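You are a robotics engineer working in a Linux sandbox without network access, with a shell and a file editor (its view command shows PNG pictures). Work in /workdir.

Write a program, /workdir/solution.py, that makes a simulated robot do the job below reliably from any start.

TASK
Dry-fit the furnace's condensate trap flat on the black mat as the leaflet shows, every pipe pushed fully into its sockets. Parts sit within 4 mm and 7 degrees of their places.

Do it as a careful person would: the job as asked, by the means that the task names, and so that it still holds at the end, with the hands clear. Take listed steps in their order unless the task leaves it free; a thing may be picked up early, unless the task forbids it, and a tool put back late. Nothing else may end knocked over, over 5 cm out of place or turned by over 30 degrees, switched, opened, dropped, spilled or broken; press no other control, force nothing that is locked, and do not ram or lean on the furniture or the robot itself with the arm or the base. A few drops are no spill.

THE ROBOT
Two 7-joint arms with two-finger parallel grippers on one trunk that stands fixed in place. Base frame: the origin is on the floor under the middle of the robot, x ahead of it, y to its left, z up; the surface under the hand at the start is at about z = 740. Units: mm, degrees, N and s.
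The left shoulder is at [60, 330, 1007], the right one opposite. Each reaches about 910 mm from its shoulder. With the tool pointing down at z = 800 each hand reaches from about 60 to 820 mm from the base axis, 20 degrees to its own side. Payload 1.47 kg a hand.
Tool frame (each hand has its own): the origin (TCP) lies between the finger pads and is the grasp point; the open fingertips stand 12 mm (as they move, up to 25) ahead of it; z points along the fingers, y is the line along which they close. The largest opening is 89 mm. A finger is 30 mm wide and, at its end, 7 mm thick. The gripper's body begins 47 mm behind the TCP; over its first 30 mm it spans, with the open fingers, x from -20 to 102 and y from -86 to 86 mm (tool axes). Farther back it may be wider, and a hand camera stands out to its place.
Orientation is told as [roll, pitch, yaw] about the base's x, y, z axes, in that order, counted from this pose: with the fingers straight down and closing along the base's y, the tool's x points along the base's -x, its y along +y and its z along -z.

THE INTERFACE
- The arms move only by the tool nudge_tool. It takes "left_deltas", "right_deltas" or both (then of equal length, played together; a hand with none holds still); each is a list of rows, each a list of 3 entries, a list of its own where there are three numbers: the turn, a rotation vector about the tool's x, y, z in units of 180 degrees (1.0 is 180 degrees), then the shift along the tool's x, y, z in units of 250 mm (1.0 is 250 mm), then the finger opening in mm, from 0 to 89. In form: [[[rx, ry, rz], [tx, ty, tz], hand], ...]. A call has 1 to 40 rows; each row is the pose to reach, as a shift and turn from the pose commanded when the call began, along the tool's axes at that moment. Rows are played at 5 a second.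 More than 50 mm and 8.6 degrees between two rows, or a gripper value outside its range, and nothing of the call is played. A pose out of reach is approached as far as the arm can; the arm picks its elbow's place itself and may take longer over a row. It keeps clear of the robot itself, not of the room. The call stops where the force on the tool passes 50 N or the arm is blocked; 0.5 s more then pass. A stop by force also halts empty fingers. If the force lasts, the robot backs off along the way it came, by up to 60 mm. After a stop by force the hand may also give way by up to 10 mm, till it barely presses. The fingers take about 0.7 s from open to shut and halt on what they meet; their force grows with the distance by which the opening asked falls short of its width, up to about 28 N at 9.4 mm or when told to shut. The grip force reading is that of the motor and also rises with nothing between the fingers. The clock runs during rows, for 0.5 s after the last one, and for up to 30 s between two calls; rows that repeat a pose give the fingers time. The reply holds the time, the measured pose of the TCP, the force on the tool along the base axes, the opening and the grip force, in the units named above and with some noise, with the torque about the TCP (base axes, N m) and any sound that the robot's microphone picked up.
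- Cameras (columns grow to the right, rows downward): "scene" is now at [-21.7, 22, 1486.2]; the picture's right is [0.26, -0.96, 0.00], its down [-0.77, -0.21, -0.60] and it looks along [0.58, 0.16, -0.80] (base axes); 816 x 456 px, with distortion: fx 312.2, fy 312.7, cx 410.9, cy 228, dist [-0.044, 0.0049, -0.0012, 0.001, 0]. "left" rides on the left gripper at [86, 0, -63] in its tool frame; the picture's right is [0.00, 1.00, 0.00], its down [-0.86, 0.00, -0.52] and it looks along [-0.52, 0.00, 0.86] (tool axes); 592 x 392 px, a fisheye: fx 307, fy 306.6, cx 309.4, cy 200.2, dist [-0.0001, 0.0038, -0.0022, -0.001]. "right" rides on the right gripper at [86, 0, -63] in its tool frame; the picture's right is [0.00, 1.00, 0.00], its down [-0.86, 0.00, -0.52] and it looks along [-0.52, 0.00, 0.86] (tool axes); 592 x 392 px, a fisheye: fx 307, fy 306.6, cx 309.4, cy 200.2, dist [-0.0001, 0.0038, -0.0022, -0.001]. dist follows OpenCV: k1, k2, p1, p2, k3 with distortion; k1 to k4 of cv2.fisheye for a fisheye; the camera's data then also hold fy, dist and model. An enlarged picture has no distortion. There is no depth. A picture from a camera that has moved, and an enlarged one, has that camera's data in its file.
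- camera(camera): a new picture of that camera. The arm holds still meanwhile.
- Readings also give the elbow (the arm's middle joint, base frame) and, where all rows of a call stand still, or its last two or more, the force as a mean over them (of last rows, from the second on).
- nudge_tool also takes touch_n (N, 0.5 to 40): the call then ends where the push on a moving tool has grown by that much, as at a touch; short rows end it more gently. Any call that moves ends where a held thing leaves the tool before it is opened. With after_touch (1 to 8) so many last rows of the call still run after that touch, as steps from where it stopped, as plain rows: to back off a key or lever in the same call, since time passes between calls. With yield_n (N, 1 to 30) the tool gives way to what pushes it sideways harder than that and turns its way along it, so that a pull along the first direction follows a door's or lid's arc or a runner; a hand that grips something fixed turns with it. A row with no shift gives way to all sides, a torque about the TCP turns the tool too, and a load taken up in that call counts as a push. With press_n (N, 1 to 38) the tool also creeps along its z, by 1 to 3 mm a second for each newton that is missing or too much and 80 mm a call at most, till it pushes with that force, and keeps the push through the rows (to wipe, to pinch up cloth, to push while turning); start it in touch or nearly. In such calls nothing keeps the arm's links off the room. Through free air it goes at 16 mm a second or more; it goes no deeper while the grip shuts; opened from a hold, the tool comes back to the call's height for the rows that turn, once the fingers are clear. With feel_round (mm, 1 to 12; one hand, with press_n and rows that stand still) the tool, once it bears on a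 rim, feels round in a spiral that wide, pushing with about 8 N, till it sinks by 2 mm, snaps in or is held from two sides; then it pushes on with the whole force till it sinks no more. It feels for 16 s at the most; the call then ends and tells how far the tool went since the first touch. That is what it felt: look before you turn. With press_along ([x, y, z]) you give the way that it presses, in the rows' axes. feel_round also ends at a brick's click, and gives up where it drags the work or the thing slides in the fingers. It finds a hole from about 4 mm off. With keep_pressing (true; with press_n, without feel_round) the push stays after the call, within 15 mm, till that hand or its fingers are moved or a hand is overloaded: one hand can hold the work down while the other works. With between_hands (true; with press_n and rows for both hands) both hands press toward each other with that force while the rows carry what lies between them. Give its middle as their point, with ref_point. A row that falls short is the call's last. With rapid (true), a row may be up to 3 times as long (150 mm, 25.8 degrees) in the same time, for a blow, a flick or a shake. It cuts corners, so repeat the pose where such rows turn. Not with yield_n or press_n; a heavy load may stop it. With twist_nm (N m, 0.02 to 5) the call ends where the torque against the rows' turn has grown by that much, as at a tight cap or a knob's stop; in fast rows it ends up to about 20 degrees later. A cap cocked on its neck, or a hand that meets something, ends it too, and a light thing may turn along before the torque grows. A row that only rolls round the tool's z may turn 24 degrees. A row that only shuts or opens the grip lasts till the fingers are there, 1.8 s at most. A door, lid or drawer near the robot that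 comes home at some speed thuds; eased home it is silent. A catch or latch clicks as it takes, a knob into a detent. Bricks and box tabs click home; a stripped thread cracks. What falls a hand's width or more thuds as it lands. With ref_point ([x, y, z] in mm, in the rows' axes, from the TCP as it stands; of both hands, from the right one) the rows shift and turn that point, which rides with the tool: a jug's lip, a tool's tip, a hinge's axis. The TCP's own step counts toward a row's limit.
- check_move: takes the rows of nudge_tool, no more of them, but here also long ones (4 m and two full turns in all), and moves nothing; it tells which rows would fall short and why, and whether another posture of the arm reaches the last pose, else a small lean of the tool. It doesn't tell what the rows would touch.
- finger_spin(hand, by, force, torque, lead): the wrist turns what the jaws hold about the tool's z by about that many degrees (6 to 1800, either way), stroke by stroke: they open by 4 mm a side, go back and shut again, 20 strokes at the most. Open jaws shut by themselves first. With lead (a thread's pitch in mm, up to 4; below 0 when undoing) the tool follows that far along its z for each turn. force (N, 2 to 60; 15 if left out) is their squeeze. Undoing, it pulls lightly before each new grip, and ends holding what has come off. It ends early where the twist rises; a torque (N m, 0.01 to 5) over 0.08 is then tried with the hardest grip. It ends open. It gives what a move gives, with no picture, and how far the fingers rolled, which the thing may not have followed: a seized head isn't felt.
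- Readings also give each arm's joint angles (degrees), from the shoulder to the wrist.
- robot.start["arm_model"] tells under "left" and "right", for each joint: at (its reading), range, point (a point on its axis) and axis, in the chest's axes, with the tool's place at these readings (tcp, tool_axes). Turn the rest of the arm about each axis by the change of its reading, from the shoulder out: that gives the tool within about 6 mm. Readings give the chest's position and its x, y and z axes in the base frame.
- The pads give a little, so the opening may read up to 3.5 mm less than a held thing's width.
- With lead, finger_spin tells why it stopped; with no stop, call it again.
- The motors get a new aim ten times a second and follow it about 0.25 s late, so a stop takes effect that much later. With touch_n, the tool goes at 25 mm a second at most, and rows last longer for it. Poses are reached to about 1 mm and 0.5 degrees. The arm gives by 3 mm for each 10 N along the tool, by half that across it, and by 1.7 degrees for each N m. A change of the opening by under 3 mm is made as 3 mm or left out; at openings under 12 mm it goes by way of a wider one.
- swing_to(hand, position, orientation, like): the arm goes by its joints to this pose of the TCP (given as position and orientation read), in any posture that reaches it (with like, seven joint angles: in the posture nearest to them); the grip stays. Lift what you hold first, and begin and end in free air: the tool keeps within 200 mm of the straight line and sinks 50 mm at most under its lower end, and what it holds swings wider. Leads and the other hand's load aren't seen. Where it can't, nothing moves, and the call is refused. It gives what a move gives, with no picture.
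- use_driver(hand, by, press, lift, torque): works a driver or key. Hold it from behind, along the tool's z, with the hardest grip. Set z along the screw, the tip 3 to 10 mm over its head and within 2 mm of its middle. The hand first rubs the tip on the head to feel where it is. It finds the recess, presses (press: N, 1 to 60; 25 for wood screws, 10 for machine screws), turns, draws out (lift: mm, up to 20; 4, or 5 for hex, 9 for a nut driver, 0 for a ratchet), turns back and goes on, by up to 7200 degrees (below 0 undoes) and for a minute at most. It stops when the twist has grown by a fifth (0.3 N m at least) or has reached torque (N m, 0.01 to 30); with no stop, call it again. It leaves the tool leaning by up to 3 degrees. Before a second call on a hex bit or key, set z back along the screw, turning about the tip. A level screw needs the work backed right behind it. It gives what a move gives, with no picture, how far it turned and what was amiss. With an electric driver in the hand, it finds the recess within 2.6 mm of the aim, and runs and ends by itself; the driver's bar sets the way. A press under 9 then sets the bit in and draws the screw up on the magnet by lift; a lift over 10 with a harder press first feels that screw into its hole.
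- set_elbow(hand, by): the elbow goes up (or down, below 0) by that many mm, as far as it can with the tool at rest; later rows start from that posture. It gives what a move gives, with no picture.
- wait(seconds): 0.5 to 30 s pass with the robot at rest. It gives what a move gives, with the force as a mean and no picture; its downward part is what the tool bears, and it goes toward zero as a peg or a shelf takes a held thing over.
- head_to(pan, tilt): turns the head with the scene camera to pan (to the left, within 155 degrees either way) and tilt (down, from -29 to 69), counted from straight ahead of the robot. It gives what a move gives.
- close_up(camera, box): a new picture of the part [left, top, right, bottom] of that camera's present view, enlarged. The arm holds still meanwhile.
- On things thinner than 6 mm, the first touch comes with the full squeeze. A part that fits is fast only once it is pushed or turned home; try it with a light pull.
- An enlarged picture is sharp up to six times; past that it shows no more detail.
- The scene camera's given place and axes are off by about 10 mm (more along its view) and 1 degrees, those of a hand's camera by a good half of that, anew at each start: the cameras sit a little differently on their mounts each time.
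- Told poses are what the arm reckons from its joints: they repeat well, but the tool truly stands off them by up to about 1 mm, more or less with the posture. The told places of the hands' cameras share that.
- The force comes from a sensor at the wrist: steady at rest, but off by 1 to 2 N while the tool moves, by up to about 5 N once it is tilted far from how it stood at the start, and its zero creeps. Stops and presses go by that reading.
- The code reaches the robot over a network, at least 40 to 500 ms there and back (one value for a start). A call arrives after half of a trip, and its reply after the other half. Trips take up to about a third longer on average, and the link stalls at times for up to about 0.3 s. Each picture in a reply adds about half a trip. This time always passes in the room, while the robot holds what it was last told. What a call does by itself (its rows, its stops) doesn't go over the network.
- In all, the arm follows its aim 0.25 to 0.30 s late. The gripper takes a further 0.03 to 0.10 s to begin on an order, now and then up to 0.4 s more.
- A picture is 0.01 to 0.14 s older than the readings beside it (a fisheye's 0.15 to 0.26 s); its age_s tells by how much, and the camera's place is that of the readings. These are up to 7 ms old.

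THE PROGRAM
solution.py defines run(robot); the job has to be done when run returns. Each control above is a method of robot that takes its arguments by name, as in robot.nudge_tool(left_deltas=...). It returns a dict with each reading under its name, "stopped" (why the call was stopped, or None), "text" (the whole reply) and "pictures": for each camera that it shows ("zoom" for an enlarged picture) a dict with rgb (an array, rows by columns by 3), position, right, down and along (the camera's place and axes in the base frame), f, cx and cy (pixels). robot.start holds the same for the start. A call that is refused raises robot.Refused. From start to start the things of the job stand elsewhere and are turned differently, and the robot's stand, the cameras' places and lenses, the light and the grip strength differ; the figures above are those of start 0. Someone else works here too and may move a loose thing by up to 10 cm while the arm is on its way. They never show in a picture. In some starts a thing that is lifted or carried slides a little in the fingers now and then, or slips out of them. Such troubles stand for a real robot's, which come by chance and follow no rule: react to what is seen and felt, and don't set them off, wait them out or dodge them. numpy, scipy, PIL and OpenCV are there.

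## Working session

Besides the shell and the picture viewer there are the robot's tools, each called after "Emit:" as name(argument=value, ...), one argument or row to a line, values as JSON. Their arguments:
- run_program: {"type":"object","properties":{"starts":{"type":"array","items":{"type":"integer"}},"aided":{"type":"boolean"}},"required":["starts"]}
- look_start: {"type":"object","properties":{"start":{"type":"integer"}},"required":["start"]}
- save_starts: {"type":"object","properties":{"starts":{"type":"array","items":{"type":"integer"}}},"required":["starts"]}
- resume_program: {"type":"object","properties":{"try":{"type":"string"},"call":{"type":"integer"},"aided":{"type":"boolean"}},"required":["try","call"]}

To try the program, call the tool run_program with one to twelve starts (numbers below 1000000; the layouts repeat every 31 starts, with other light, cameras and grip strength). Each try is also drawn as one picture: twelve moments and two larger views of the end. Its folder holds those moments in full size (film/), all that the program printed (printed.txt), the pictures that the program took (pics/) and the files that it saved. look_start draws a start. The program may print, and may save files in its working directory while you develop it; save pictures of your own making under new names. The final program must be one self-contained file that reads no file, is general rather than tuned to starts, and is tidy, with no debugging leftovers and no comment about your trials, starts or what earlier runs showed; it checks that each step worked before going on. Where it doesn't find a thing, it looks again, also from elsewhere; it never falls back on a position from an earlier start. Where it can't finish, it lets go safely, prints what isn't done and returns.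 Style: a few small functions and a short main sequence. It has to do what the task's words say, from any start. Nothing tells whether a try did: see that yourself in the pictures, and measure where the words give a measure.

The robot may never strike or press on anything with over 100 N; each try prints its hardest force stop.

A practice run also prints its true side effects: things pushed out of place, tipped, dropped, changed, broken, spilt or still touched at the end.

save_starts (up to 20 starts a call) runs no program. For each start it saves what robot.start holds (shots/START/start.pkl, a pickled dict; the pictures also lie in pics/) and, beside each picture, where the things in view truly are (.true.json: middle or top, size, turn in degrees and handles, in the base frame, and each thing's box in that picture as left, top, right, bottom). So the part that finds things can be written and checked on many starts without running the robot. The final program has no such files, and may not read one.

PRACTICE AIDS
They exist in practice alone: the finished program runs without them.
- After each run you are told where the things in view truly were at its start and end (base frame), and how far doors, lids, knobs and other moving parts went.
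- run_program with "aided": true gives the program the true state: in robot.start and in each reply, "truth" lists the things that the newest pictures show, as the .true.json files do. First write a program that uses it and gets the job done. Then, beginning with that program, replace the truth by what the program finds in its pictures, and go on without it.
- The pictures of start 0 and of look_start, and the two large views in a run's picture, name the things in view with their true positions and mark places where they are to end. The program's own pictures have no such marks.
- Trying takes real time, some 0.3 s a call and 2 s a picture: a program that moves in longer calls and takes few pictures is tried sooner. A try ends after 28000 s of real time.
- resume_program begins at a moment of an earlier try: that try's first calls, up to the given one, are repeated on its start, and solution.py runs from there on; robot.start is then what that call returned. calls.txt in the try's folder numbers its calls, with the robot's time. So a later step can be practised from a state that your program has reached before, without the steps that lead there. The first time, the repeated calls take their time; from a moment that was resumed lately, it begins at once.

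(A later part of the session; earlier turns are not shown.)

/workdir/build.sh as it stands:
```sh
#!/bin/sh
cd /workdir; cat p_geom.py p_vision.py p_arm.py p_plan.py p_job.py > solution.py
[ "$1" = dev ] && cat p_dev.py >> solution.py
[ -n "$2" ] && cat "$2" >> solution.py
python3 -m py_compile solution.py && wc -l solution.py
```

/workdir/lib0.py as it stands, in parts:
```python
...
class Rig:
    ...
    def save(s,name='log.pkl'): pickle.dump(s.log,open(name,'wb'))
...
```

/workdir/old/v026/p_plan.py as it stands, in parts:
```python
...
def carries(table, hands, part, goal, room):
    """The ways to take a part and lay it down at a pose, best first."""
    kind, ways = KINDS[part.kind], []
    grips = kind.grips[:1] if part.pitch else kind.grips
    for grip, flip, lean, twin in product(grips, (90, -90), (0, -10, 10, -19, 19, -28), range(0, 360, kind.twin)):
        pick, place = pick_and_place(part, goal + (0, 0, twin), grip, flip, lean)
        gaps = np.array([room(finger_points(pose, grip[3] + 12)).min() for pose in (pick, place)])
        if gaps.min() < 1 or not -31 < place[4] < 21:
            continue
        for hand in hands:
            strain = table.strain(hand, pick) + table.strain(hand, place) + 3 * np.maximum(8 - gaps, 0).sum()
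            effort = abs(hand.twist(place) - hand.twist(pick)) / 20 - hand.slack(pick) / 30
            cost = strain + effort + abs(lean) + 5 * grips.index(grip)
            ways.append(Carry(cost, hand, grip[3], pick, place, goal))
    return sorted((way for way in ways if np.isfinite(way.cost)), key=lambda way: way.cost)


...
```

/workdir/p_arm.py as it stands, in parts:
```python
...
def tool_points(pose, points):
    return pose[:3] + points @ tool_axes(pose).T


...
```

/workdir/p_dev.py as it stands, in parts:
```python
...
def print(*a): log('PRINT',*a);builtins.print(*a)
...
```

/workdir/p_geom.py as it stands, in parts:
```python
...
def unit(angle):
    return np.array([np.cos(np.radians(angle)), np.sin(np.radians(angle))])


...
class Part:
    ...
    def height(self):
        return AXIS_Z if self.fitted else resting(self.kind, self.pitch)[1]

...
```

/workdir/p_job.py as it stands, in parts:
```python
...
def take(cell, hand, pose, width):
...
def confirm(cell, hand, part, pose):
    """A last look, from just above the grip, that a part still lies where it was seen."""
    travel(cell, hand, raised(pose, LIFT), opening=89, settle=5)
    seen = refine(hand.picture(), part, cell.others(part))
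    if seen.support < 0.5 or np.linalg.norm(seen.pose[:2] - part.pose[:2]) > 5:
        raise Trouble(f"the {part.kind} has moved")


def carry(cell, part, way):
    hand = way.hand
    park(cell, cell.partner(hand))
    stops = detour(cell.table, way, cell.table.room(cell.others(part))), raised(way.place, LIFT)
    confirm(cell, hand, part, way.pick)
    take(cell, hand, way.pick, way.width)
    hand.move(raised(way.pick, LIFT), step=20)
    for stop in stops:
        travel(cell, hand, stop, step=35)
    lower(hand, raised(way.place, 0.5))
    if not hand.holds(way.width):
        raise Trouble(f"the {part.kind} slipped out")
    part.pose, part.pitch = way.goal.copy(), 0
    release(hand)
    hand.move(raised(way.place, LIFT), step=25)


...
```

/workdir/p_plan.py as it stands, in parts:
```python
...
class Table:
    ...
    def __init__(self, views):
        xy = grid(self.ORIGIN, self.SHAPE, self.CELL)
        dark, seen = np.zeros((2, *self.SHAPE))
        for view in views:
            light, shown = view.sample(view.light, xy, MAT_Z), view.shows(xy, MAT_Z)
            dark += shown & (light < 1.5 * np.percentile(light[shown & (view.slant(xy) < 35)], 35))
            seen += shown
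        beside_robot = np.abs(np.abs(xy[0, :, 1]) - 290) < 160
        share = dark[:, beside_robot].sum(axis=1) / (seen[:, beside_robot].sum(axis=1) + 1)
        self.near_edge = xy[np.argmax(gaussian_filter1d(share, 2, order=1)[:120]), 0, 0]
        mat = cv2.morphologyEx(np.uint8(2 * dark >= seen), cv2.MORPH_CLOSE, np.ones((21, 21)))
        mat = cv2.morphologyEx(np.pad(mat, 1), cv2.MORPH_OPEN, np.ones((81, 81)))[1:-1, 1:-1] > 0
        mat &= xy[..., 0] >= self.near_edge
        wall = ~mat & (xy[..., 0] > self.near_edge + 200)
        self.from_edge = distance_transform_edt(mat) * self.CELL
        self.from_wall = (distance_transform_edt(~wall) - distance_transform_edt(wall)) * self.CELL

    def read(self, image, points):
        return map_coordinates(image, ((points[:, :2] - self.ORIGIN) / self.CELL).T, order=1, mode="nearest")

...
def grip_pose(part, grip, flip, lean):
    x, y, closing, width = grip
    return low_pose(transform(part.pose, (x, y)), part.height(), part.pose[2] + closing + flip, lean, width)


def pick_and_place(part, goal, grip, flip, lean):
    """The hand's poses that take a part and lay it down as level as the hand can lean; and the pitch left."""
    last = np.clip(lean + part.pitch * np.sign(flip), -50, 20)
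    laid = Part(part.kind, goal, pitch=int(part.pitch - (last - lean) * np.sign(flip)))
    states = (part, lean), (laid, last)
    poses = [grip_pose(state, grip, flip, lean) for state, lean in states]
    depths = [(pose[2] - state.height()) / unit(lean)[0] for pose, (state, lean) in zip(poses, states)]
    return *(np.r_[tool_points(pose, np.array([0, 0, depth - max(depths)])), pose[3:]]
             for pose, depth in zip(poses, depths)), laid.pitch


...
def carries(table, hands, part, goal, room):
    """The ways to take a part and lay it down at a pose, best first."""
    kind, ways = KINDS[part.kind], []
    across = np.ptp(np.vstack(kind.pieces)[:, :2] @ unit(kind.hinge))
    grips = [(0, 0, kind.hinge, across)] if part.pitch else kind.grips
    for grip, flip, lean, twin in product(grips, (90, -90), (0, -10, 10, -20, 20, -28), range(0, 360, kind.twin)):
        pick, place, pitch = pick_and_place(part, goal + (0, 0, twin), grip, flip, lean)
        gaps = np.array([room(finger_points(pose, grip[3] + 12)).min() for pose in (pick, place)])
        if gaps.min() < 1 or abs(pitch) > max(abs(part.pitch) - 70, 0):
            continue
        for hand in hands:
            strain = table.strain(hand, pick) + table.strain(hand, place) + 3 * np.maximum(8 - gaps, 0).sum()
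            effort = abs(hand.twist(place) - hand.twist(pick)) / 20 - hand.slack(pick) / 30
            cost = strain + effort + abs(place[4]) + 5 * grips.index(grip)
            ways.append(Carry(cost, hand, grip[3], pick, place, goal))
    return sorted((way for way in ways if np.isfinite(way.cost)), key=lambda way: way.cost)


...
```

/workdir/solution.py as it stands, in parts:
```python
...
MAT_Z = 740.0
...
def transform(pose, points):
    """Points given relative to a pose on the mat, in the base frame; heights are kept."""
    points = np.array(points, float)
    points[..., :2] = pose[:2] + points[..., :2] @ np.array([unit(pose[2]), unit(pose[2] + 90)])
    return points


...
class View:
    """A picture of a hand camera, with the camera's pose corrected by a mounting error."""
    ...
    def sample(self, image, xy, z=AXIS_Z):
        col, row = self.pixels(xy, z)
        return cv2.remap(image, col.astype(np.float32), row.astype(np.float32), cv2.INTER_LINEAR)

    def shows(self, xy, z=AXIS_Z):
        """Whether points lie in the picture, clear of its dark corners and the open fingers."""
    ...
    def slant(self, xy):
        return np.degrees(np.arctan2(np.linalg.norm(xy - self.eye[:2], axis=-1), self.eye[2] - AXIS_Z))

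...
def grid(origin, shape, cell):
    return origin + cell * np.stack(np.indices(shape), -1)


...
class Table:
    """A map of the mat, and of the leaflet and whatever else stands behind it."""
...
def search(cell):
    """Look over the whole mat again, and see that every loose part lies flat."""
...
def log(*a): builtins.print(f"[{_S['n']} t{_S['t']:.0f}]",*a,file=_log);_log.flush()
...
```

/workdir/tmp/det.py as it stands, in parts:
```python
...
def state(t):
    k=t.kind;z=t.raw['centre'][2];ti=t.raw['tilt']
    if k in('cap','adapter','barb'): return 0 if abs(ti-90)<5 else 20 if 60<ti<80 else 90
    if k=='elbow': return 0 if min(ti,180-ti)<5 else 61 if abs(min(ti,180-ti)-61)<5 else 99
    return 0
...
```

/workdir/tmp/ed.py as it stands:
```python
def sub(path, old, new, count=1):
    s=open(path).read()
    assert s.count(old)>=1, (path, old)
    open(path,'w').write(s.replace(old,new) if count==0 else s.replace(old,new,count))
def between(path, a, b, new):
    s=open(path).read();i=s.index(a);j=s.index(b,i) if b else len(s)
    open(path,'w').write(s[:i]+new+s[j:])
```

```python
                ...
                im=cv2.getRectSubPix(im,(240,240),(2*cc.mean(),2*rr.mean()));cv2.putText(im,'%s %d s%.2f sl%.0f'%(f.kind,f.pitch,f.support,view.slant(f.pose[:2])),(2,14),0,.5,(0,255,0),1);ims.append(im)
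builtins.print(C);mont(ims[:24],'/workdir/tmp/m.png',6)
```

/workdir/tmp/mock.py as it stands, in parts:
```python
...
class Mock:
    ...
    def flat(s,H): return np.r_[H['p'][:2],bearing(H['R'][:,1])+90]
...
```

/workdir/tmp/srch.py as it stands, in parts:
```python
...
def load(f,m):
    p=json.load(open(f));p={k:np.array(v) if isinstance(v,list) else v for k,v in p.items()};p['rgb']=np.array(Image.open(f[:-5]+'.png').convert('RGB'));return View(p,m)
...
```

```bash
cd /workdir && cat tmp/ed.py && python3 - <<'E'
import sys; sys.path.insert(0,'tmp')
import re
def rep(f,a,b):
    s=open(f).read(); assert s.count(a)==1,(f,a,s.count(a)); open(f,'w').write(s.replace(a,b))
rep('p_plan.py','''    """The hand's poses that take a part and lay it down as level as the hand can lean; and the pitch left."""
    last = np.clip(lean + part.pitch * np.sign(flip), -50, 20)
    laid = Part(part.kind, goal, pitch=int(part.pitch - (last - lean) * np.sign(flip)))
    states = (part, lean), (laid, last)
    poses = [grip_pose(state, grip, flip, lean) for state, lean in states]
    depths = [(pose[2] - state.height()) / unit(lean)[0] for pose, (state, lean) in zip(poses, states)]
    return *(np.r_[tool_points(pose, np.array([0, 0, depth - max(depths)])), pose[3:]]
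             for pose, depth in zip(poses, depths)), laid.pitch
''','''    """The hand's poses that take a part and lay it down. A tipped one is turned back till it will settle flat."""
    back = round(np.clip(0.85 * part.pitch, -70, 70))
    states = (part, lean), (Part(part.kind, goal, pitch=part.pitch - back), lean + back * np.sign(flip))
    poses = [grip_pose(state, grip, flip, lean) for state, lean in states]
    depths = [(pose[2] - state.height()) / unit(lean)[0] for pose, (state, lean) in zip(poses, states)]
    return [np.r_[tool_points(pose, np.array([0, 0, depth - max(depths)])), pose[3:]]
            for pose, depth in zip(poses, depths)]
''')
rep('p_plan.py','pick, place, pitch = pick_and_place','pick, place = pick_and_place')
rep('p_plan.py','if gaps.min() < 1 or abs(pitch) > max(abs(part.pitch) - 70, 0):','if gaps.min() < 1 or not -50 <= place[4] <= 20:')
rep('p_job.py','''    confirm(cell, hand, part, way.pick)
    take(cell, hand, way.pick''','''    if not part.pitch:
        confirm(cell, hand, part, way.pick)
    take(cell, hand, way.pick''')
E
./build.sh dev; cat tmp/mock.py | head -150
```

```text
def sub(path, old, new, count=1):
    s=open(path).read()
    assert s.count(old)>=1, (path, old)
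    open(path,'w').write(s.replace(old,new) if count==0 else s.replace(old,new,count))
def between(path, a, b, new):
    s=open(path).read();i=s.index(a);j=s.index(b,i) if b else len(s)
    open(path,'w').write(s[:i]+new+s[j:])
1541 solution.py
"""offline mock: python3 mock.py SEED [trouble probability]; logs in tmp/mock/SEED"""
import sys,os,pickle,numpy as np,cv2
seed=int(sys.argv[1]);PT=float(sys.argv[2]) if len(sys.argv)>2 else 0
os.makedirs(f'/workdir/tmp/mock/{seed}',exist_ok=True);os.chdir(f'/workdir/tmp/mock/{seed}')
exec(compile(open('/workdir/solution.py').read(),'/workdir/solution.py','exec'))
rng=np.random.default_rng(seed)
COL={'white':(225,225,220),'grey':(130,130,130),'orange':(220,120,60),'red':(225,225,220),'blue':(225,225,220)}
class Mock:
    class Refused(Exception): pass
    def __init__(s):
        s.edge=rng.uniform(280,430);s.foot=np.array([s.edge+rng.uniform(345,480),rng.uniform(-100,260),rng.uniform(-20,20)])
        s.parts=[];s.t=0
        for st in STEPS:
            for _ in range(9999):
                y=rng.uniform(130,560) if 'pipe' in st.kind else rng.uniform(-475,250)
                far=230 if st.kind in('long pipe','medium pipe') else 420
                p=Part(st.kind,np.array([s.edge+rng.uniform(55,far),y,rng.uniform(-180,180)]));P=np.vstack(p.pieces())
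                if P[:,0].min()>s.edge+12 and s.leaf(P).min()>25 and min(np.hypot(p.pose[0]-60,p.pose[1]-330*k) for k in(1,-1))<805 and all(s.dist(p,o)>22 for o in s.parts): break
            s.parts.append(p);p.group=[p];p.inside=False
        s.H={h:dict(p=np.array([400.,300*k,1000]),R=tool_axes([0,0,0,0,0]),o=89.,held=None,F=np.zeros(3),m=np.r_[rng.normal(0,4,2),rng.normal(0,6),rng.normal(0,.4,3)]) for h,k in(('left',1),('right',-1))}
        s.start=s.reply()
    def dense(s,p):
        out=[]
        for q in p.pieces():
            c=cv2.convexHull(q[:,:2].astype(np.float32))[:,0];c=np.vstack([c,c[:1]]);e=np.r_[0,np.cumsum(np.linalg.norm(np.diff(c,axis=0),axis=1))];a=np.arange(0,e[-1],1.)
            out.append(np.c_[np.interp(a,e,c[:,0]),np.interp(a,e,c[:,1])])
        return np.vstack(out)
    def dist(s,a,b):
        if np.linalg.norm(a.pose[:2]-b.pose[:2])>200: return 99
        return np.linalg.norm(s.dense(a)[::3,None]-s.dense(b)[::3],axis=2).min() if not overlap(a,b) else 0
    def leaf(s,P):
        q=transform(invert(s.foot),P);d=-q[:,0]+0.5*(P[:,2]-740);return np.where(P[:,2]>1010,99,np.maximum(d,np.abs(q[:,1])-210))
    def reply(s,stopped=None):
        r={'time_s':round(s.t,1),'stopped':stopped,'text':stopped or ''}
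        for h,H in s.H.items():
            r.update({h+'_position':H['p'].round(1).tolist(),h+'_orientation':Rotation.from_matrix(H['R']@DOWN).as_euler('xyz',degrees=True).round(1).tolist(),h+'_wrist_force':H['F'].round(1).tolist(),h+'_moment':[0,0,0],h+'_opening':round(H['o'],1),h+'_gripper_force':28 if H['held'] else 0,h+'_joint angles':[0]*7})
        return r
    def swing_to(s,hand,position,orientation,like=None):
        s.H[hand].update(p=np.array(position,float),R=turn('xyz',orientation)@DOWN);s.t+=3;return s.reply()
    def wait(s,seconds): s.t+=seconds;return s.reply()
    def flat(s,H): return np.r_[H['p'][:2],bearing(H['R'][:,1])+90]
    def shove(s,p,D):
        for q in p.group: q.pose=compose(D,q.pose)
    def stop(s,q,O):
        if O['p'][2]>790 or q is s.parts[0]: return
        trap=compose(s.parts[0].pose,invert(np.array(STEPS[0].place,float)))
        for st in STEPS:
            if st.kind==q.kind:
                o=offset(trap,st,q)
                if -8<o[0]<0 and abs(o[1])<5: q.pose=q.pose+np.r_[o[0]*unit(trap[2]+st.push),0]
                if abs(o[0])<9 and abs(o[1])<5 and not is_pipe(st):
                    h=host_of(st);u=min((u for u in s.parts if u.kind==h.kind),key=lambda u:np.linalg.norm(u.pose[:2]-seated(trap,h).pose[:2]))
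                    u.pose=u.pose+np.r_[max(offset(trap,h,u)[0]-max(o[0],0),0)*unit(trap[2]+st.push),0]
    def nudge_tool(s,touch_n=None,**k):
        h=list(k)[0].split('_')[0];rows=k[h+'_deltas'];H=s.H[h];O=s.H['left' if h=='right' else 'right'];p0,R0=H['p'].copy(),H['R'].copy();assert 1<=len(rows)<=40;s.t+=0.7
        for r,t,o in rows:
            assert 0<=o<=89;R=R0@Rotation.from_rotvec(np.array(r)*np.pi).as_matrix();p=p0+R0@np.array(t)*250
            assert np.linalg.norm(p-H['p'])<50.5 and Rotation.from_matrix(H['R'].T@R).magnitude()<np.radians(8.7),'row too long'
            a=s.flat(H);s.t+=0.2 if not touch_n else max(.2,np.linalg.norm(p-H['p'])/25);z0=H['p'][2];H['p'],H['R']=p,R;b=s.flat(H)
            B=p+BODY@R.T;hand=Hand(None,s.reply(),h);ps=hand.pose()
            if s.leaf(B).min()<0: log('MOCK leaflet hit',h,ps)
            if hand.slack(ps)<0 or abs(hand.twist(ps))>165: log('MOCK out of reach',h,ps)
            if np.linalg.norm(B[:,None]-(O['p']+BODY@O['R'].T),axis=2).min()<6 or np.linalg.norm(p-O['p'])<72: log('MOCK hands close',h,ps)
            if H['held'] and o<H['o']:
                s.shove(H['held'],compose(b,invert(a)));s.stop(H['held'],O)
                if p[2]>800 and rng.random()<PT/25:
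                    q=H['held'];q.pose=q.pose+np.r_[rng.normal(0,15,2),rng.normal(0,20)];H['held']=None;H['o']=o;s.free(q);log('MOCK slip out',q.kind);return s.reply('the held thing left the tool')
                continue
            if H['held']: s.free(H['held'],False)
            H['held']=None;low=p[2]<790
            if z0>850>=p[2] and rng.random()<PT/2:
                q=min(s.parts,key=lambda q:np.linalg.norm(q.pose[:2]-p[:2]))
                if len(q.group)==1 and all(s.dist(q,u)>1 for u in s.parts if u is not q): q.pose=q.pose+np.r_[rng.uniform(30,100)*unit(rng.uniform(0,360)),rng.normal(0,20)];s.free(q);log('MOCK moved',q.kind)
            spot=p[:2]-R[:2,2]*(p[2]-755)/R[2,2];loc=invert(np.r_[spot,b[2]])
            for q in sorted(s.parts,key=lambda q:("pipe" in q.kind,np.linalg.norm(q.pose[:2]-spot))) if low else ():
                P=transform(loc,s.dense(q));P=P[np.abs(P[:,0])<14]
                if not len(P): continue
                lo,hi=P[:,1].min(),P[:,1].max()
                if touch_n and z0>=790 and ((np.abs(P[:,1])>H['o']/2)&(np.abs(P[:,1])<H['o']/2+7)).any():
                    H['p'][2]=797;log('MOCK landed on',q.kind);return s.reply('touch')
                if o<hi-lo and -H['o']/2-1<lo and hi<H['o']/2+1 and hi-lo>15 and o<H['o']:
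                    H['held']=q;H['o']=hi-lo-1;s.shove(q,np.r_[-(lo+hi)/2*unit(b[2]+90),0]);break
            if not H['held']: H['o']=o
            H['F']=np.zeros(3)
        return s.reply()
    def free(s,q,fix=True):
        for _ in range(200 if fix else 0):
            P=np.vstack(q.pieces())
            if P[:,0].min()>s.edge+8 and s.leaf(P).min()>15 and all(s.dist(q,u)>1 for u in s.parts if u is not q): return
            q.pose=q.pose+np.r_[rng.normal(0,8,2)+0.03*(np.array([s.edge+200,0])-q.pose[:2]),0]
    def camera(s,camera):
        H=s.H[camera];R=H['R'];s.t+=.4
        pic=dict(position=H['p']+R@CAMERA,right=R@[0,1,0],down=R@[-.857,0,-.515],along=R@[-.515,0,.857],f=307,fy=306.6,cx=309.4,cy=200.2,dist=[0,0,0,0],rgb=np.zeros((392,592,3),np.uint8))
        v=View(pic,H['m']);im=np.full((392*2,592*2,3),(150,130,100),np.uint8)
        def poly(P,col):
            c,r=v.pixels(v.flatten(P,740),740);cv2.fillPoly(im,[np.round((np.c_[c,r]*2+.5)*16).astype(np.int32)],col,cv2.LINE_AA,4)
        def loop(C): return np.vstack([np.linspace(a,b,60) for a,b in zip(C,np.roll(C,-1,0))])
        poly(loop(np.array([(s.edge,-600,740),(1100,-600,740),(1100,720,740),(s.edge,720,740)],float)),(55,55,56))
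        top=min(265,v.eye[2]-740-30);poly(loop(transform(s.foot,[(0,-210,740),(0,210,740),(top/2,210,740+top),(top/2,-210,740+top)])),(200,200,200))
        T=[]
        for q in sorted(s.parts,key=lambda q:-v.slant(q.pose[:2])):
            k=KINDS[q.kind];q.fitted=any(overlap(q,u) for u in s.parts if u is not q)
            if v.slant(q.pose[:2])>65: continue
            for P,col in [(P,COL[k.colour]) for P in q.pieces()]+([(transform(q.pose,barrel(0,-7,7,13))+(0,0,q.height()),{'red':(200,85,78),'blue':(80,110,190)}[k.colour])] if k.colour in('red','blue') else []):
                c=hull(v,P)[0];c=loop(c)[::12];poly(np.c_[c,np.full(len(c),AXIS_Z)],col)
            T.append(q)
        pic['rgb']=np.clip(cv2.resize(im,(592,392),interpolation=cv2.INTER_AREA)+rng.normal(0,2,(392,592,3)),0,255).astype(np.uint8);s.view=v
        return {'pictures':{camera:pic},'truth':T,'text':''}
robot=Mock()
def _tpart(q): p=q.at(q.pose);p.raw={'centre':[0,0,757],'tilt':0};return p
def faces_open_end(view,cap):
    t=[q for q in robot.parts if q.kind=='cap'][0];return (view.eye[:2]-t.pose[:2])@unit(t.pose[2])<0
run(robot)
G=robot.parts[0];trap=compose(G.pose,invert(np.array(STEPS[0].place,float)));E=[]
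for st in STEPS:
    w=seated(trap,st);q=min((q for q in robot.parts if q.kind==st.kind),key=lambda q:np.linalg.norm(q.pose[:2]-w.pose[:2]));tw=KINDS[q.kind].twin
    E.append(np.linalg.norm(q.pose[:2]-w.pose[:2])<3 and abs((q.pose[2]-w.pose[2]+tw/2)%tw-tw/2)<7)
L=open('log.txt').read()
builtins.print('MOCK',seed,'OK' if all(E) else 'FAIL',sum(E),'t%.0f'%robot.t,'edge %.0f'%robot.edge,robot.foot,{k:L.count(k) for k in('leaflet hit','out of reach','hands close','landed','slip out','moved','TROUBLE','SEARCH',' carry') if k in L})
```

```bash
cd /workdir && export OMP_NUM_THREADS=1; (timeout 560 python3 tmp/mock.py 2 0.1 2>&1 | tail -5) & (timeout 560 python3 tmp/mock.py 3 0.1 2>&1 | tail -5); wait; grep "MOCK\|TROUBLE" tmp/mock/[23]/log.txt | cut -c1-160 | head -30
```

```text
MOCK 3 OK 14 t1599 edge 293 [669.8 188.5   3.3] {' carry': 17}
MOCK 2 OK 14 t1923 edge 319 [704.5 193.1 -16.3] {'leaflet hit': 47, 'moved': 6, 'TROUBLE': 4, 'SEARCH': 4, ' carry': 21}
tmp/mock/2/log.txt:[52 t112] MOCK leaflet hit right [628.  -88.9 812.   47.8  -0. ]
tmp/mock/2/log.txt:[95 t192] MOCK leaflet hit right [603.1  45.  769.5   0.   -9. ]
tmp/mock/2/log.txt:[108 t214] MOCK leaflet hit right [603.1  45.1 769.6   0.1  -9. ]
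tmp/mock/2/log.txt:[108 t214] MOCK leaflet hit right [603.1  45.1 769.6   0.1  -9. ]
tmp/mock/2/log.txt:[108 t214] MOCK leaflet hit right [603.1  45.1 769.6   0.1  -9. ]
tmp/mock/2/log.txt:[192 t375] MOCK moved short pipe
tmp/mock/2/log.txt:[193 t382] TROUBLE in carry the short pipe has moved
tmp/mock/2/log.txt:[401 t769] MOCK moved white tee
tmp/mock/2/log.txt:[402 t772] TROUBLE in thread the white tee has moved
tmp/mock/2/log.txt:[434 t846] TROUBLE in measure the white tee was not where it had been
tmp/mock/2/log.txt:[609 t1185] MOCK leaflet hit left [592.1 -48.9 768.   -0.   -0. ]
tmp/mock/2/log.txt:[610 t1187] MOCK leaflet hit left [592.1 -48.9 768.   -0.   -0. ]
tmp/mock/2/log.txt:[610 t1187] MOCK leaflet hit left [592.1 -48.9 768.   -0.   -0. ]
tmp/mock/2/log.txt:[611 t1188] MOCK leaflet hit left [592.1 -48.9 790.2  -0.   -0. ]
tmp/mock/2/log.txt:[614 t1192] MOCK leaflet hit left [604.1 -49.  812.5  -0.1  -0. ]
tmp/mock/2/log.txt:[614 t1192] MOCK leaflet hit left [604.1 -49.  812.5  -0.1  -0. ]
tmp/mock/2/log.txt:[614 t1192] MOCK leaflet hit left [604.1 -49.  812.5  -0.1  -0. ]
tmp/mock/2/log.txt:[614 t1192] MOCK leaflet hit left [604.1 -49.  812.5  -0.1  -0. ]
tmp/mock/2/log.txt:[614 t1192] MOCK leaflet hit left [604.1 -49.  812.5  -0.1  -0. ]
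tmp/mock/2/log.txt:[614 t1192] MOCK leaflet hit left [604.1 -49.  812.5  -0.1  -0. ]
tmp/mock/2/log.txt:[616 t1194] MOCK leaflet hit left [604.1 -48.9 812.5  -0.   -0. ]
tmp/mock/2/log.txt:[617 t1196] MOCK leaflet hit left [604.1 -49.  790.   -0.1  -0. ]
tmp/mock/2/log.txt:[617 t1196] MOCK leaflet hit left [604.1 -49.  767.5  -0.1  -0. ]
tmp/mock/2/log.txt:[618 t1198] MOCK leaflet hit left [604.1 -49.  767.5  -0.1  -0. ]
tmp/mock/2/log.txt:[618 t1198] MOCK leaflet hit left [604.1 -49.  767.5  -0.1  -0. ]
tmp/mock/2/log.txt:[623 t1211] MOCK leaflet hit left [602.6 -49.  769.3  -0.   -0. ]
tmp/mock/2/log.txt:[623 t1211] MOCK leaflet hit left [601.1 -49.  771.1   0.   -0. ]
tmp/mock/2/log.txt:[623 t1211] MOCK leaflet hit left [601.1 -49.  771.1   0.   -0. ]
tmp/mock/2/log.txt:[623 t1211] MOCK leaflet hit left [601.1 -49.  771.1   0.   -0. ]
tmp/mock/2/log.txt:[624 t1213] MOCK leaflet hit left [599.7 -49.  771.1   0.   -0. ]
```

```bash
cd /workdir && ls shots | head -30; python3 - <<'E'
import json,glob
for k in range(16):
    fs=glob.glob(f'shots/{k}/pics/*.true.json')
    names={}
    for f in fs:
        d=json.load(open(f))
        T=d if isinstance(d,list) else d.get('things',d)
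        for t in T:
            n=t['name']
            if not any(w in n for w in('pipe','tee','elbow','cap','adapter','barb')): names[n]=t
    print(k,[(n,t.get('centre') or t.get('top') or t.get('middle'),t.get('size'),t.get('yaw')) for n,t in names.items()])
E
```

```text
0
1
10
11
12
13
14
15
2
3
4
5
6
7
8
9
0 []
1 [('leaflet', [773.0, -31.0, 873.0], [420.0, 193.0, 265.0], -89.0)]
2 []
3 []
4 []
5 []
6 []
7 []
8 []
9 []
10 []
11 []
12 []
13 []
14 []
15 []
```

```bash
cd /workdir && python3 - <<'E'
import pickle,glob,numpy as np
seen={}
for f in sorted(glob.glob('runs/02[3-7]_start*/views.pkl')):
    k=int(f.split('start')[1].split('/')[0])
    if k in seen: continue
    try: V=pickle.load(open(f,'rb'))
    except Exception as e: continue
    for v in V:
        for t in v['truth'] or []:
            if 'leaflet' in t['name']: seen[k]=(t['centre'],t['size'],t['yaw'])
for k in sorted(seen): print(k,seen[k])
E
ls runs/024_start0; ls runs/024_start0/pics | head -5; cat runs/024_start0/*.txt | grep -i leaflet | head -3
```

```text
0 ([887.0, 259.0, 873.0], [420.0, 193.0, 265.0], -99.0)
1 ([784.0, -22.0, 873.0], [420.0, 193.0, 265.0], -92.0)
2 ([839.0, -67.0, 873.0], [420.0, 193.0, 265.0], -107.0)
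3 ([1011.0, 82.0, 873.0], [420.0, 193.0, 265.0], -85.0)
4 ([885.0, 118.0, 873.0], [420.0, 193.0, 265.0], -78.0)
5 ([826.0, 12.0, 873.0], [420.0, 193.0, 265.0], -90.0)
6 ([889.0, -9.0, 873.0], [420.0, 193.0, 265.0], -102.0)
7 ([983.0, 85.0, 873.0], [420.0, 193.0, 265.0], -76.0)
8 ([908.0, 43.0, 873.0], [420.0, 193.0, 265.0], -77.0)
9 ([1000.0, 107.0, 873.0], [420.0, 193.0, 265.0], -77.0)
10 ([870.0, 62.0, 873.0], [420.0, 193.0, 265.0], -106.0)
11 ([934.0, -131.0, 873.0], [420.0, 193.0, 265.0], -73.0)
12 ([980.0, 10.0, 873.0], [420.0, 193.0, 265.0], -74.0)
13 ([909.0, 254.0, 873.0], [420.0, 193.0, 265.0], -97.0)
14 ([856.0, 47.0, 873.0], [420.0, 193.0, 265.0], -96.0)
15 ([822.0, 20.0, 873.0], [420.0, 193.0, 265.0], -71.0)
calls.txt
film
film.png
log.txt
pics
printed.txt
solution.py
trace.txt
views.pkl
000_left.json
000_left.png
000_right.json
000_right.png
000_scene.json
```

```bash
cd /workdir && cat tmp/srch.py; ls runs/027_start2/pics | head -24; ls runs
```

```text
"""srch.py GLOB: redo the searches of a run offline; prints what differs from one of each part"""
import sys,glob,pickle,collections,json,re
from PIL import Image
exec(open('/workdir/solution.py').read().split("class _Spy")[0].replace("open('log.txt','w')","None").replace("open('trace.txt','w')","None"))
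def load(f,m):
    p=json.load(open(f));p={k:np.array(v) if isinstance(v,list) else v for k,v in p.items()};p['rgb']=np.array(Image.open(f[:-5]+'.png').convert('RGB'));return View(p,m)
for d in sorted(glob.glob('/workdir/runs/'+sys.argv[1])):
    L=open(d+'/log.txt').read();M=[np.array(x.split(','),float) for x in re.findall(r'array\(\[([^\]]+)\]\)',L.split('\n')[0])]
    cams=[int(l.split()[0]) for l in open(d+'/trace.txt') if l.split()[1]=='camera']
    fs=sorted((f for f in glob.glob(d+'/pics/*.json') if not re.search('/000_|true|zoom|scene',f)),key=lambda f:int(f.split('/')[-1].split('_')[0]))
    assert len(fs)==len(cams),(len(fs),len(cams))
    V={v['n']:v for v in pickle.load(open(d+'/views.pkl','rb'))}
    mk=lambda i:load(fs[i],M['right' in fs[i].split('/')[-1]])
    table=Table([mk(i) for i in range(10)])
    for n in [0]+[int(x) for x in re.findall(r'\[(\d+) t\d+\] SEARCH',L)][:int(sys.argv[2])]:
        i=next(i for i,c in enumerate(cams) if c>n);F=disjoint([p for k in range(i,i+10) for p in detect(mk(k)) if table.on_mat(p)>4])
        want=collections.Counter(s.kind for s in STEPS);have=collections.Counter(p.kind for p in F)
        odd={}
        for v in V.values():
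            if n-25<v['n']<n+45:
                for t in v['truth'] or []:
                    if t['centre'][2] not in(757,753) and t['centre'][2]<800: odd[t['name'].split()[-1]]=(t['centre'][2],t['tilt'])
        builtins.print(d[-7:],n,'lack',list((want-have).elements()),'extra',list((have-want).elements()),[(p.kind,p.pitch,round(float(p.support),2)) for p in F if p.pitch or p.support<0.8],'truth',odd,flush=True)
000_left.json
000_left.png
000_right.json
000_right.png
000_scene.json
000_scene.png
008_left.json
008_left.png
010_left.json
010_left.png
013_left.json
013_left.png
015_left.json
015_left.png
018_left.json
018_left.png
022_right.json
022_right.png
025_right.json
025_right.png
027_right.json
027_right.png
030_right.json
030_right.png
002_start1
003_start0
004_start2
005_start2
006_start2
007_start2
008_start2
009_start0
009_start1
009_start12
009_start3
009_start5
009_start9
010_start1
010_start12
010_start13
010_start14
010_start2
010_start4
010_start7
010_start8
011_start14
011_start4
012_start14
012_start4
013_start4
014_start4
015_start4
016_start2
017_start2
018_start2
019_start2
020_start1
020_start2
020_start4
020_start7
021_start0
021_start1
021_start2
021_start4
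021_start5
021_start7
022_start0
023_start1
023_start10
023_start12
023_start2
023_start3
023_start4
023_start6
023_start7
023_start8
023_start9
024_start0
024_start1
024_start11
024_start12
024_start13
024_start14
024_start15
024_start3
024_start5
024_start7
024_start8
024_start9
025_start10
025_start14
025_start2
025_start4
026_start10
026_start14
026_start15
026_start2
026_start4
026_start6
027_start10
027_start14
027_start15
027_start2
027_start4
027_start6
```

```bash
cd /workdir && cat > tmp/maps.py <<'E'
"""maps.py: Table maps of the dev starts with the true leaflet; tmp/m.png"""
import sys,glob,pickle,json,re,os
from PIL import Image
os.chdir('/workdir/tmp')
exec(open('/workdir/solution.py').read().split("class _Spy")[0].replace("open('log.txt','w')","None").replace("open('trace.txt','w')","None"))
def load(f,m):
    p=json.load(open(f));p={k:np.array(v) if isinstance(v,list) else v for k,v in p.items()};p['rgb']=np.array(Image.open(f[:-5]+'.png').convert('RGB'));return View(p,m)
D={}
for d in sorted(glob.glob('/workdir/runs/02[347]_start*')): D[int(d.split('start')[1])]=d
ims=[];TAB={}
for k,d in sorted(D.items()):
    L=open(d+'/log.txt').read();M=[np.array(x.split(','),float) for x in re.findall(r'array\(\[([^\]]+)\]\)',L.split('\n')[0])]
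    fs=sorted((f for f in glob.glob(d+'/pics/*.json') if not re.search('/000_|true|zoom|scene',f)),key=lambda f:int(f.split('/')[-1].split('_')[0]))
    table=Table([load(fs[i],M['right' in fs[i].split('/')[-1]]) for i in range(10)])
    lf=next(t for v in pickle.load(open(d+'/views.pkl','rb')) for t in v['truth'] or [] if 'leaflet' in t['name'])
    im=np.zeros((*Table.SHAPE,3),np.uint8)+60;im[table.from_edge>0]=0;w=table.from_wall<0;im[w]=np.clip(120-table.from_wall[w],0,255)[:,None]
    C=transform(np.r_[lf['centre'][:2],lf['yaw']],[(-210,-96),(210,-96),(210,96),(-210,96)])
    cv2.polylines(im,[((C-Table.ORIGIN)/2.5)[:,::-1].astype(np.int32)],True,(255,0,0),2)
    im=np.ascontiguousarray(cv2.resize(im[::-1,::-1],None,fx=.55,fy=.55));cv2.putText(im,str(k),(5,180),0,.7,(255,255,0),2);ims.append(im);TAB[k]=(table.near_edge,lf)
Image.fromarray(np.vstack([np.hstack(ims[i:i+4]) for i in range(0,16,4)])).save('/workdir/tmp/m.png')
E
OMP_NUM_THREADS=1 python3 tmp/maps.py
```

```text
(no output)
```

View /workdir/tmp/m.png

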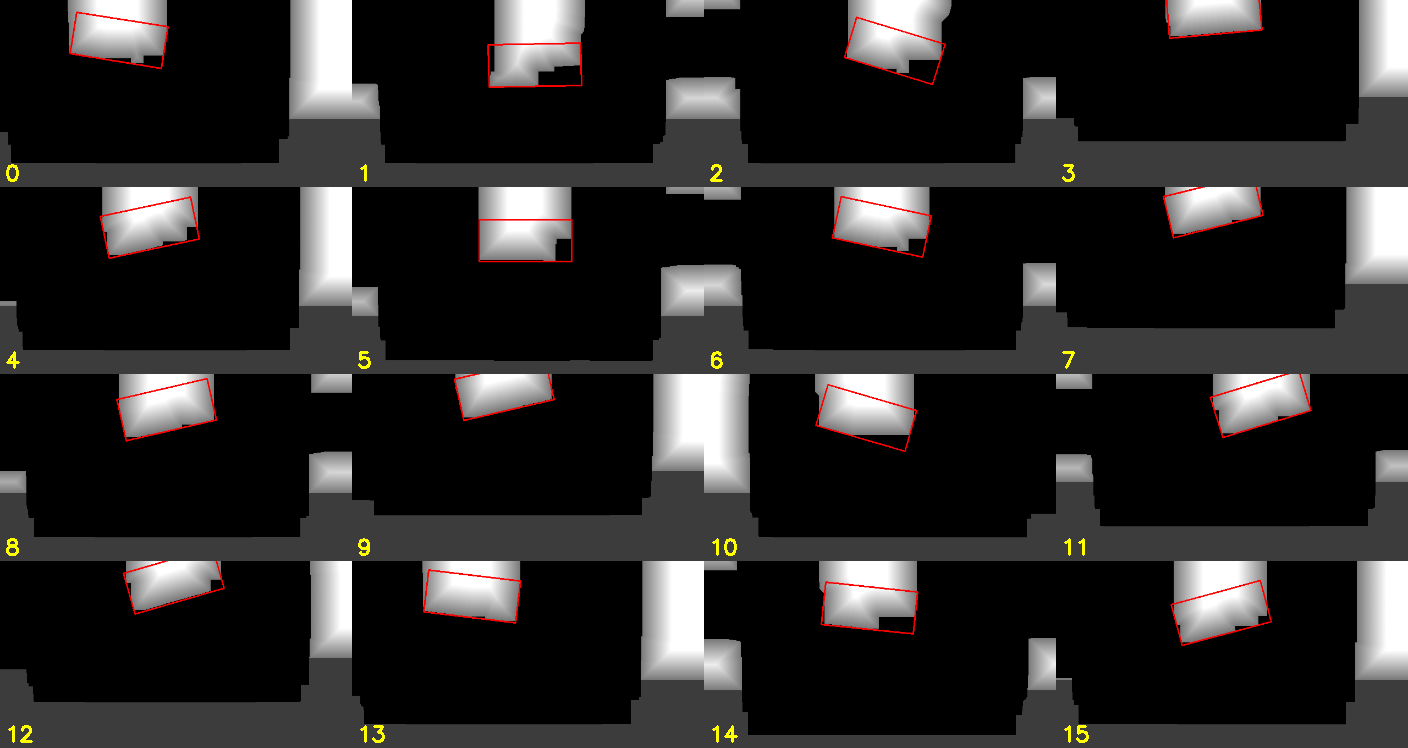

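```bash
cd /workdir && cat > tmp/maps2.py <<'E'
import sys,glob,pickle,json,re,os
from PIL import Image
os.chdir('/workdir/tmp')
exec(open('/workdir/solution.py').read().split("class _Spy")[0].replace("open('log.txt','w')","None").replace("open('trace.txt','w')","None"))
def load(f,m):
    p=json.load(open(f));p={k:np.array(v) if isinstance(v,list) else v for k,v in p.items()};p['rgb']=np.array(Image.open(f[:-5]+'.png').convert('RGB'));return View(p,m)
D={}
for d in sorted(glob.glob('/workdir/runs/02[347]_start*')): D[int(d.split('start')[1])]=d
ims=[];RAW={}
for k,d in sorted(D.items()):
    L=open(d+'/log.txt').read();M=[np.array(x.split(','),float) for x in re.findall(r'array\(\[([^\]]+)\]\)',L.split('\n')[0])]
    fs=sorted((f for f in glob.glob(d+'/pics/*.json') if not re.search('/000_|true|zoom|scene',f)),key=lambda f:int(f.split('/')[-1].split('_')[0]))
    views=[load(fs[i],M['right' in fs[i].split('/')[-1]]) for i in range(10)]
    xy = grid(Table.ORIGIN, Table.SHAPE, Table.CELL)
    dark, seen = np.zeros((2, *Table.SHAPE))
    for view in views:
        light, shown = view.sample(view.light, xy, MAT_Z), view.shows(xy, MAT_Z)
        dark += shown & (light < 1.5 * np.percentile(light[shown & (view.slant(xy) < 35)], 35))
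        seen += shown
    lf=next(t for v in pickle.load(open(d+'/views.pkl','rb')) for t in v['truth'] or [] if 'leaflet' in t['name'])
    RAW[k]=(dark,seen,lf)
    im=np.repeat(np.uint8(255*(2*dark<seen))[...,None],3,2);im[seen==0]=(0,0,120)
    C=transform(np.r_[lf['centre'][:2],lf['yaw']],[(-210,-96),(210,-96),(210,96),(-210,96)])
    for c in C: cv2.circle(im,tuple(int(v) for v in ((c-Table.ORIGIN)/2.5)[::-1]),4,(255,0,0),-1)
    im=np.ascontiguousarray(cv2.resize(im[::-1,::-1][:,80:-120],None,fx=.8,fy=.8,interpolation=cv2.INTER_AREA));cv2.putText(im,str(k),(5,30),0,.7,(255,255,0),2);ims.append(im)
pickle.dump(RAW,open('raw.pkl','wb'))
Image.fromarray(np.vstack([np.hstack(ims[i:i+4]) for i in range(0,16,4)])).save('/workdir/tmp/m.png')
E
OMP_NUM_THREADS=1 python3 tmp/maps2.py
```

```text
(no output)
```

View /workdir/tmp/m.png

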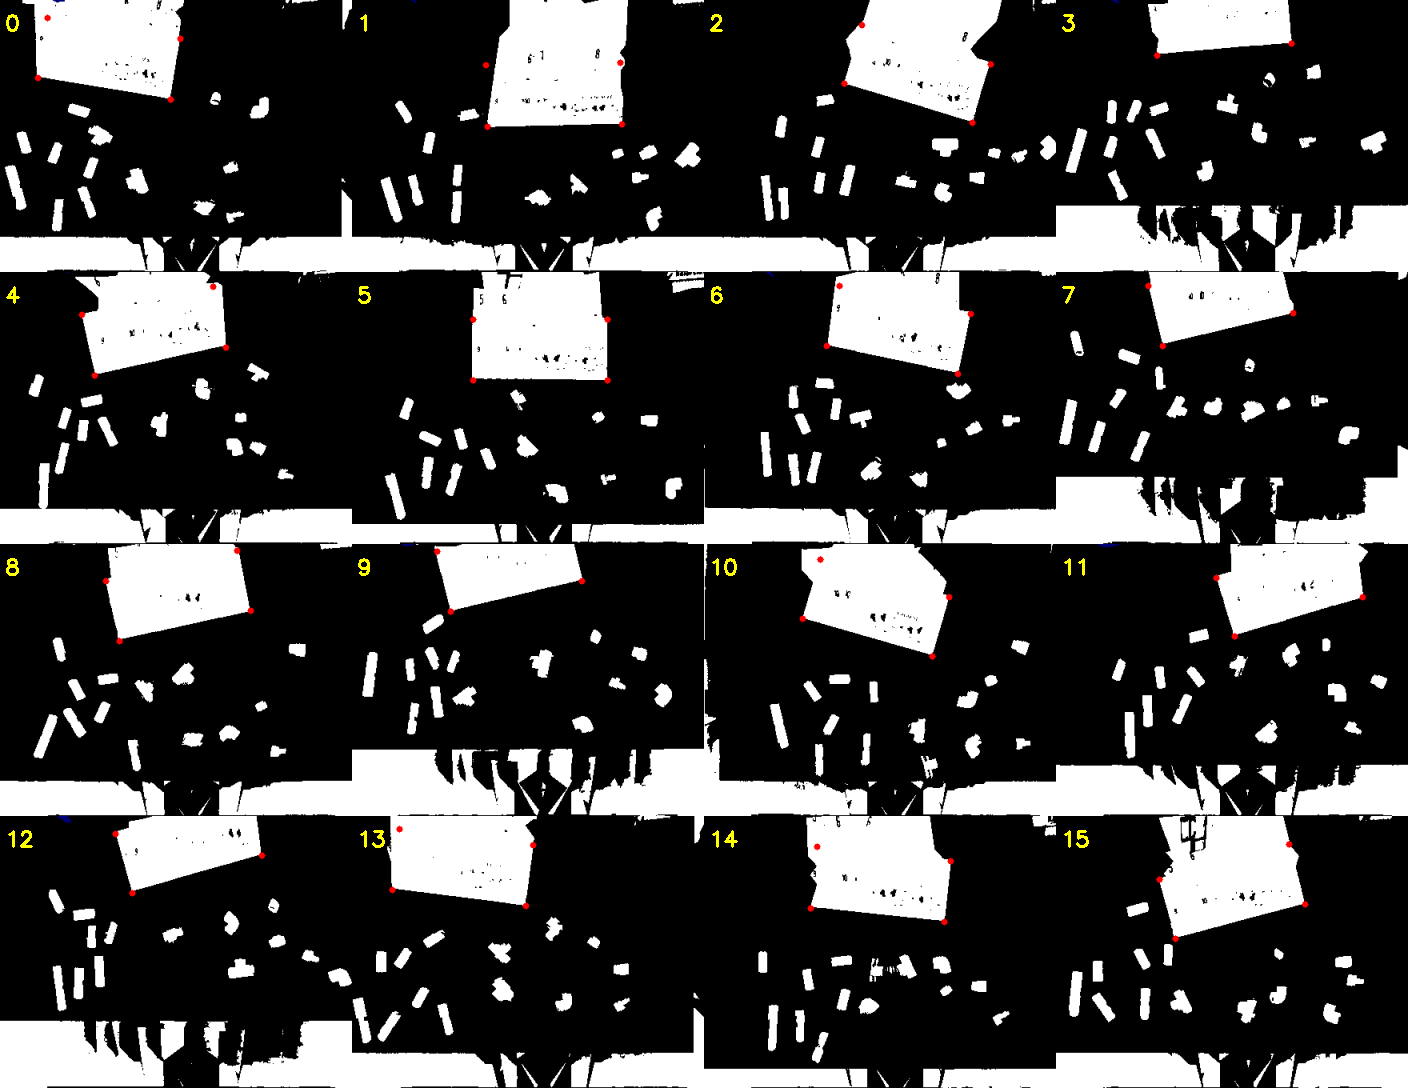

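```bash
cd /workdir && python3 - <<'E'
import pickle,glob,numpy as np
seen={}
for f in sorted(glob.glob('runs/02[347]_start*/views.pkl')):
    k=int(f.split('start')[1].split('/')[0])
    V=pickle.load(open(f,'rb'))
    for v in V:
        for t in v['truth'] or []:
            if not any(w in t['name'] for w in('leaflet','pipe','tee','elbow','cap','adapter','barb')) or 'spare' in t['name']: seen.setdefault(k,{})[t['name']]=(t['centre'],t.get('size'))
for k in sorted(seen): print(k,seen[k])
E
```

```text
0 {'bushing box': ([1061.0, -350.0, 785.0], [140.0, 80.0, 90.0])}
3 {'bushing box': ([1161.0, -400.0, 785.0], [140.0, 80.0, 90.0])}
4 {'bushing box': ([1061.0, -400.0, 785.0], [140.0, 80.0, 90.0])}
5 {'bushing box': ([1011.0, -450.0, 785.0], [140.0, 80.0, 90.0])}
7 {'bushing box': ([1161.0, -350.0, 785.0], [140.0, 80.0, 90.0])}
8 {'bushing box': ([1061.0, -450.0, 785.0], [140.0, 80.0, 90.0])}
9 {'bushing box': ([1161.0, -400.0, 785.0], [140.0, 80.0, 90.0])}
10 {'bushing box': ([1061.0, -550.0, 785.0], [140.0, 80.0, 90.0])}
12 {'bushing box': ([1161.0, -450.0, 785.0], [140.0, 80.0, 90.0])}
13 {'bushing box': ([1061.0, -350.0, 785.0], [140.0, 80.0, 90.0])}
15 {'bushing box': ([1061.0, -400.0, 785.0], [140.0, 80.0, 90.0])}
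```

```bash
cd /workdir && python3 - <<'E'
import sys; sys.path.insert(0,'tmp')
from ed import *
between('p_plan.py','        mat = cv2.morphologyEx(np.uint8(2 * dark','    def read(self, image','''        mat = cv2.morphologyEx(np.uint8(2 * dark >= seen), cv2.MORPH_CLOSE, np.ones((3, 3)))
        labels = cv2.connectedComponents(mat)[1]
        mat = np.uint8(labels == np.argmax(np.bincount(labels[labels > 0])))
        mat = cv2.morphologyEx(mat, cv2.MORPH_CLOSE, np.ones((21, 21)))
        mat = cv2.morphologyEx(np.pad(mat, 1), cv2.MORPH_OPEN, np.ones((41, 41)))[1:-1, 1:-1] > 0
        behind = xy[:, 0, 0] > self.near_edge + 180
        self.from_edge = distance_transform_edt(mat & (xy[..., 0] >= self.near_edge)) * self.CELL
        wall = ~mat & np.outer(behind, self.from_edge[np.argmax(behind)] > 60)
        wall = cv2.dilate(np.uint8(wall), np.ones((1, 15)))
        self.from_wall = (distance_transform_edt(1 - wall) - wall.cumsum(axis=0)) * self.CELL

''')
sub('p_plan.py','''        mat = cv2.morphologyEx(np.uint8(2 * dark >= seen), cv2.MORPH_CLOSE, np.ones((3, 3)))
        labels = cv2.connectedComponents(mat)[1]
''','''        labels = cv2.connectedComponents(np.uint8(2 * dark >= seen))[1]
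''')
E
./build.sh dev; OMP_NUM_THREADS=1 python3 tmp/maps.py
```

```text
1544 solution.py
```

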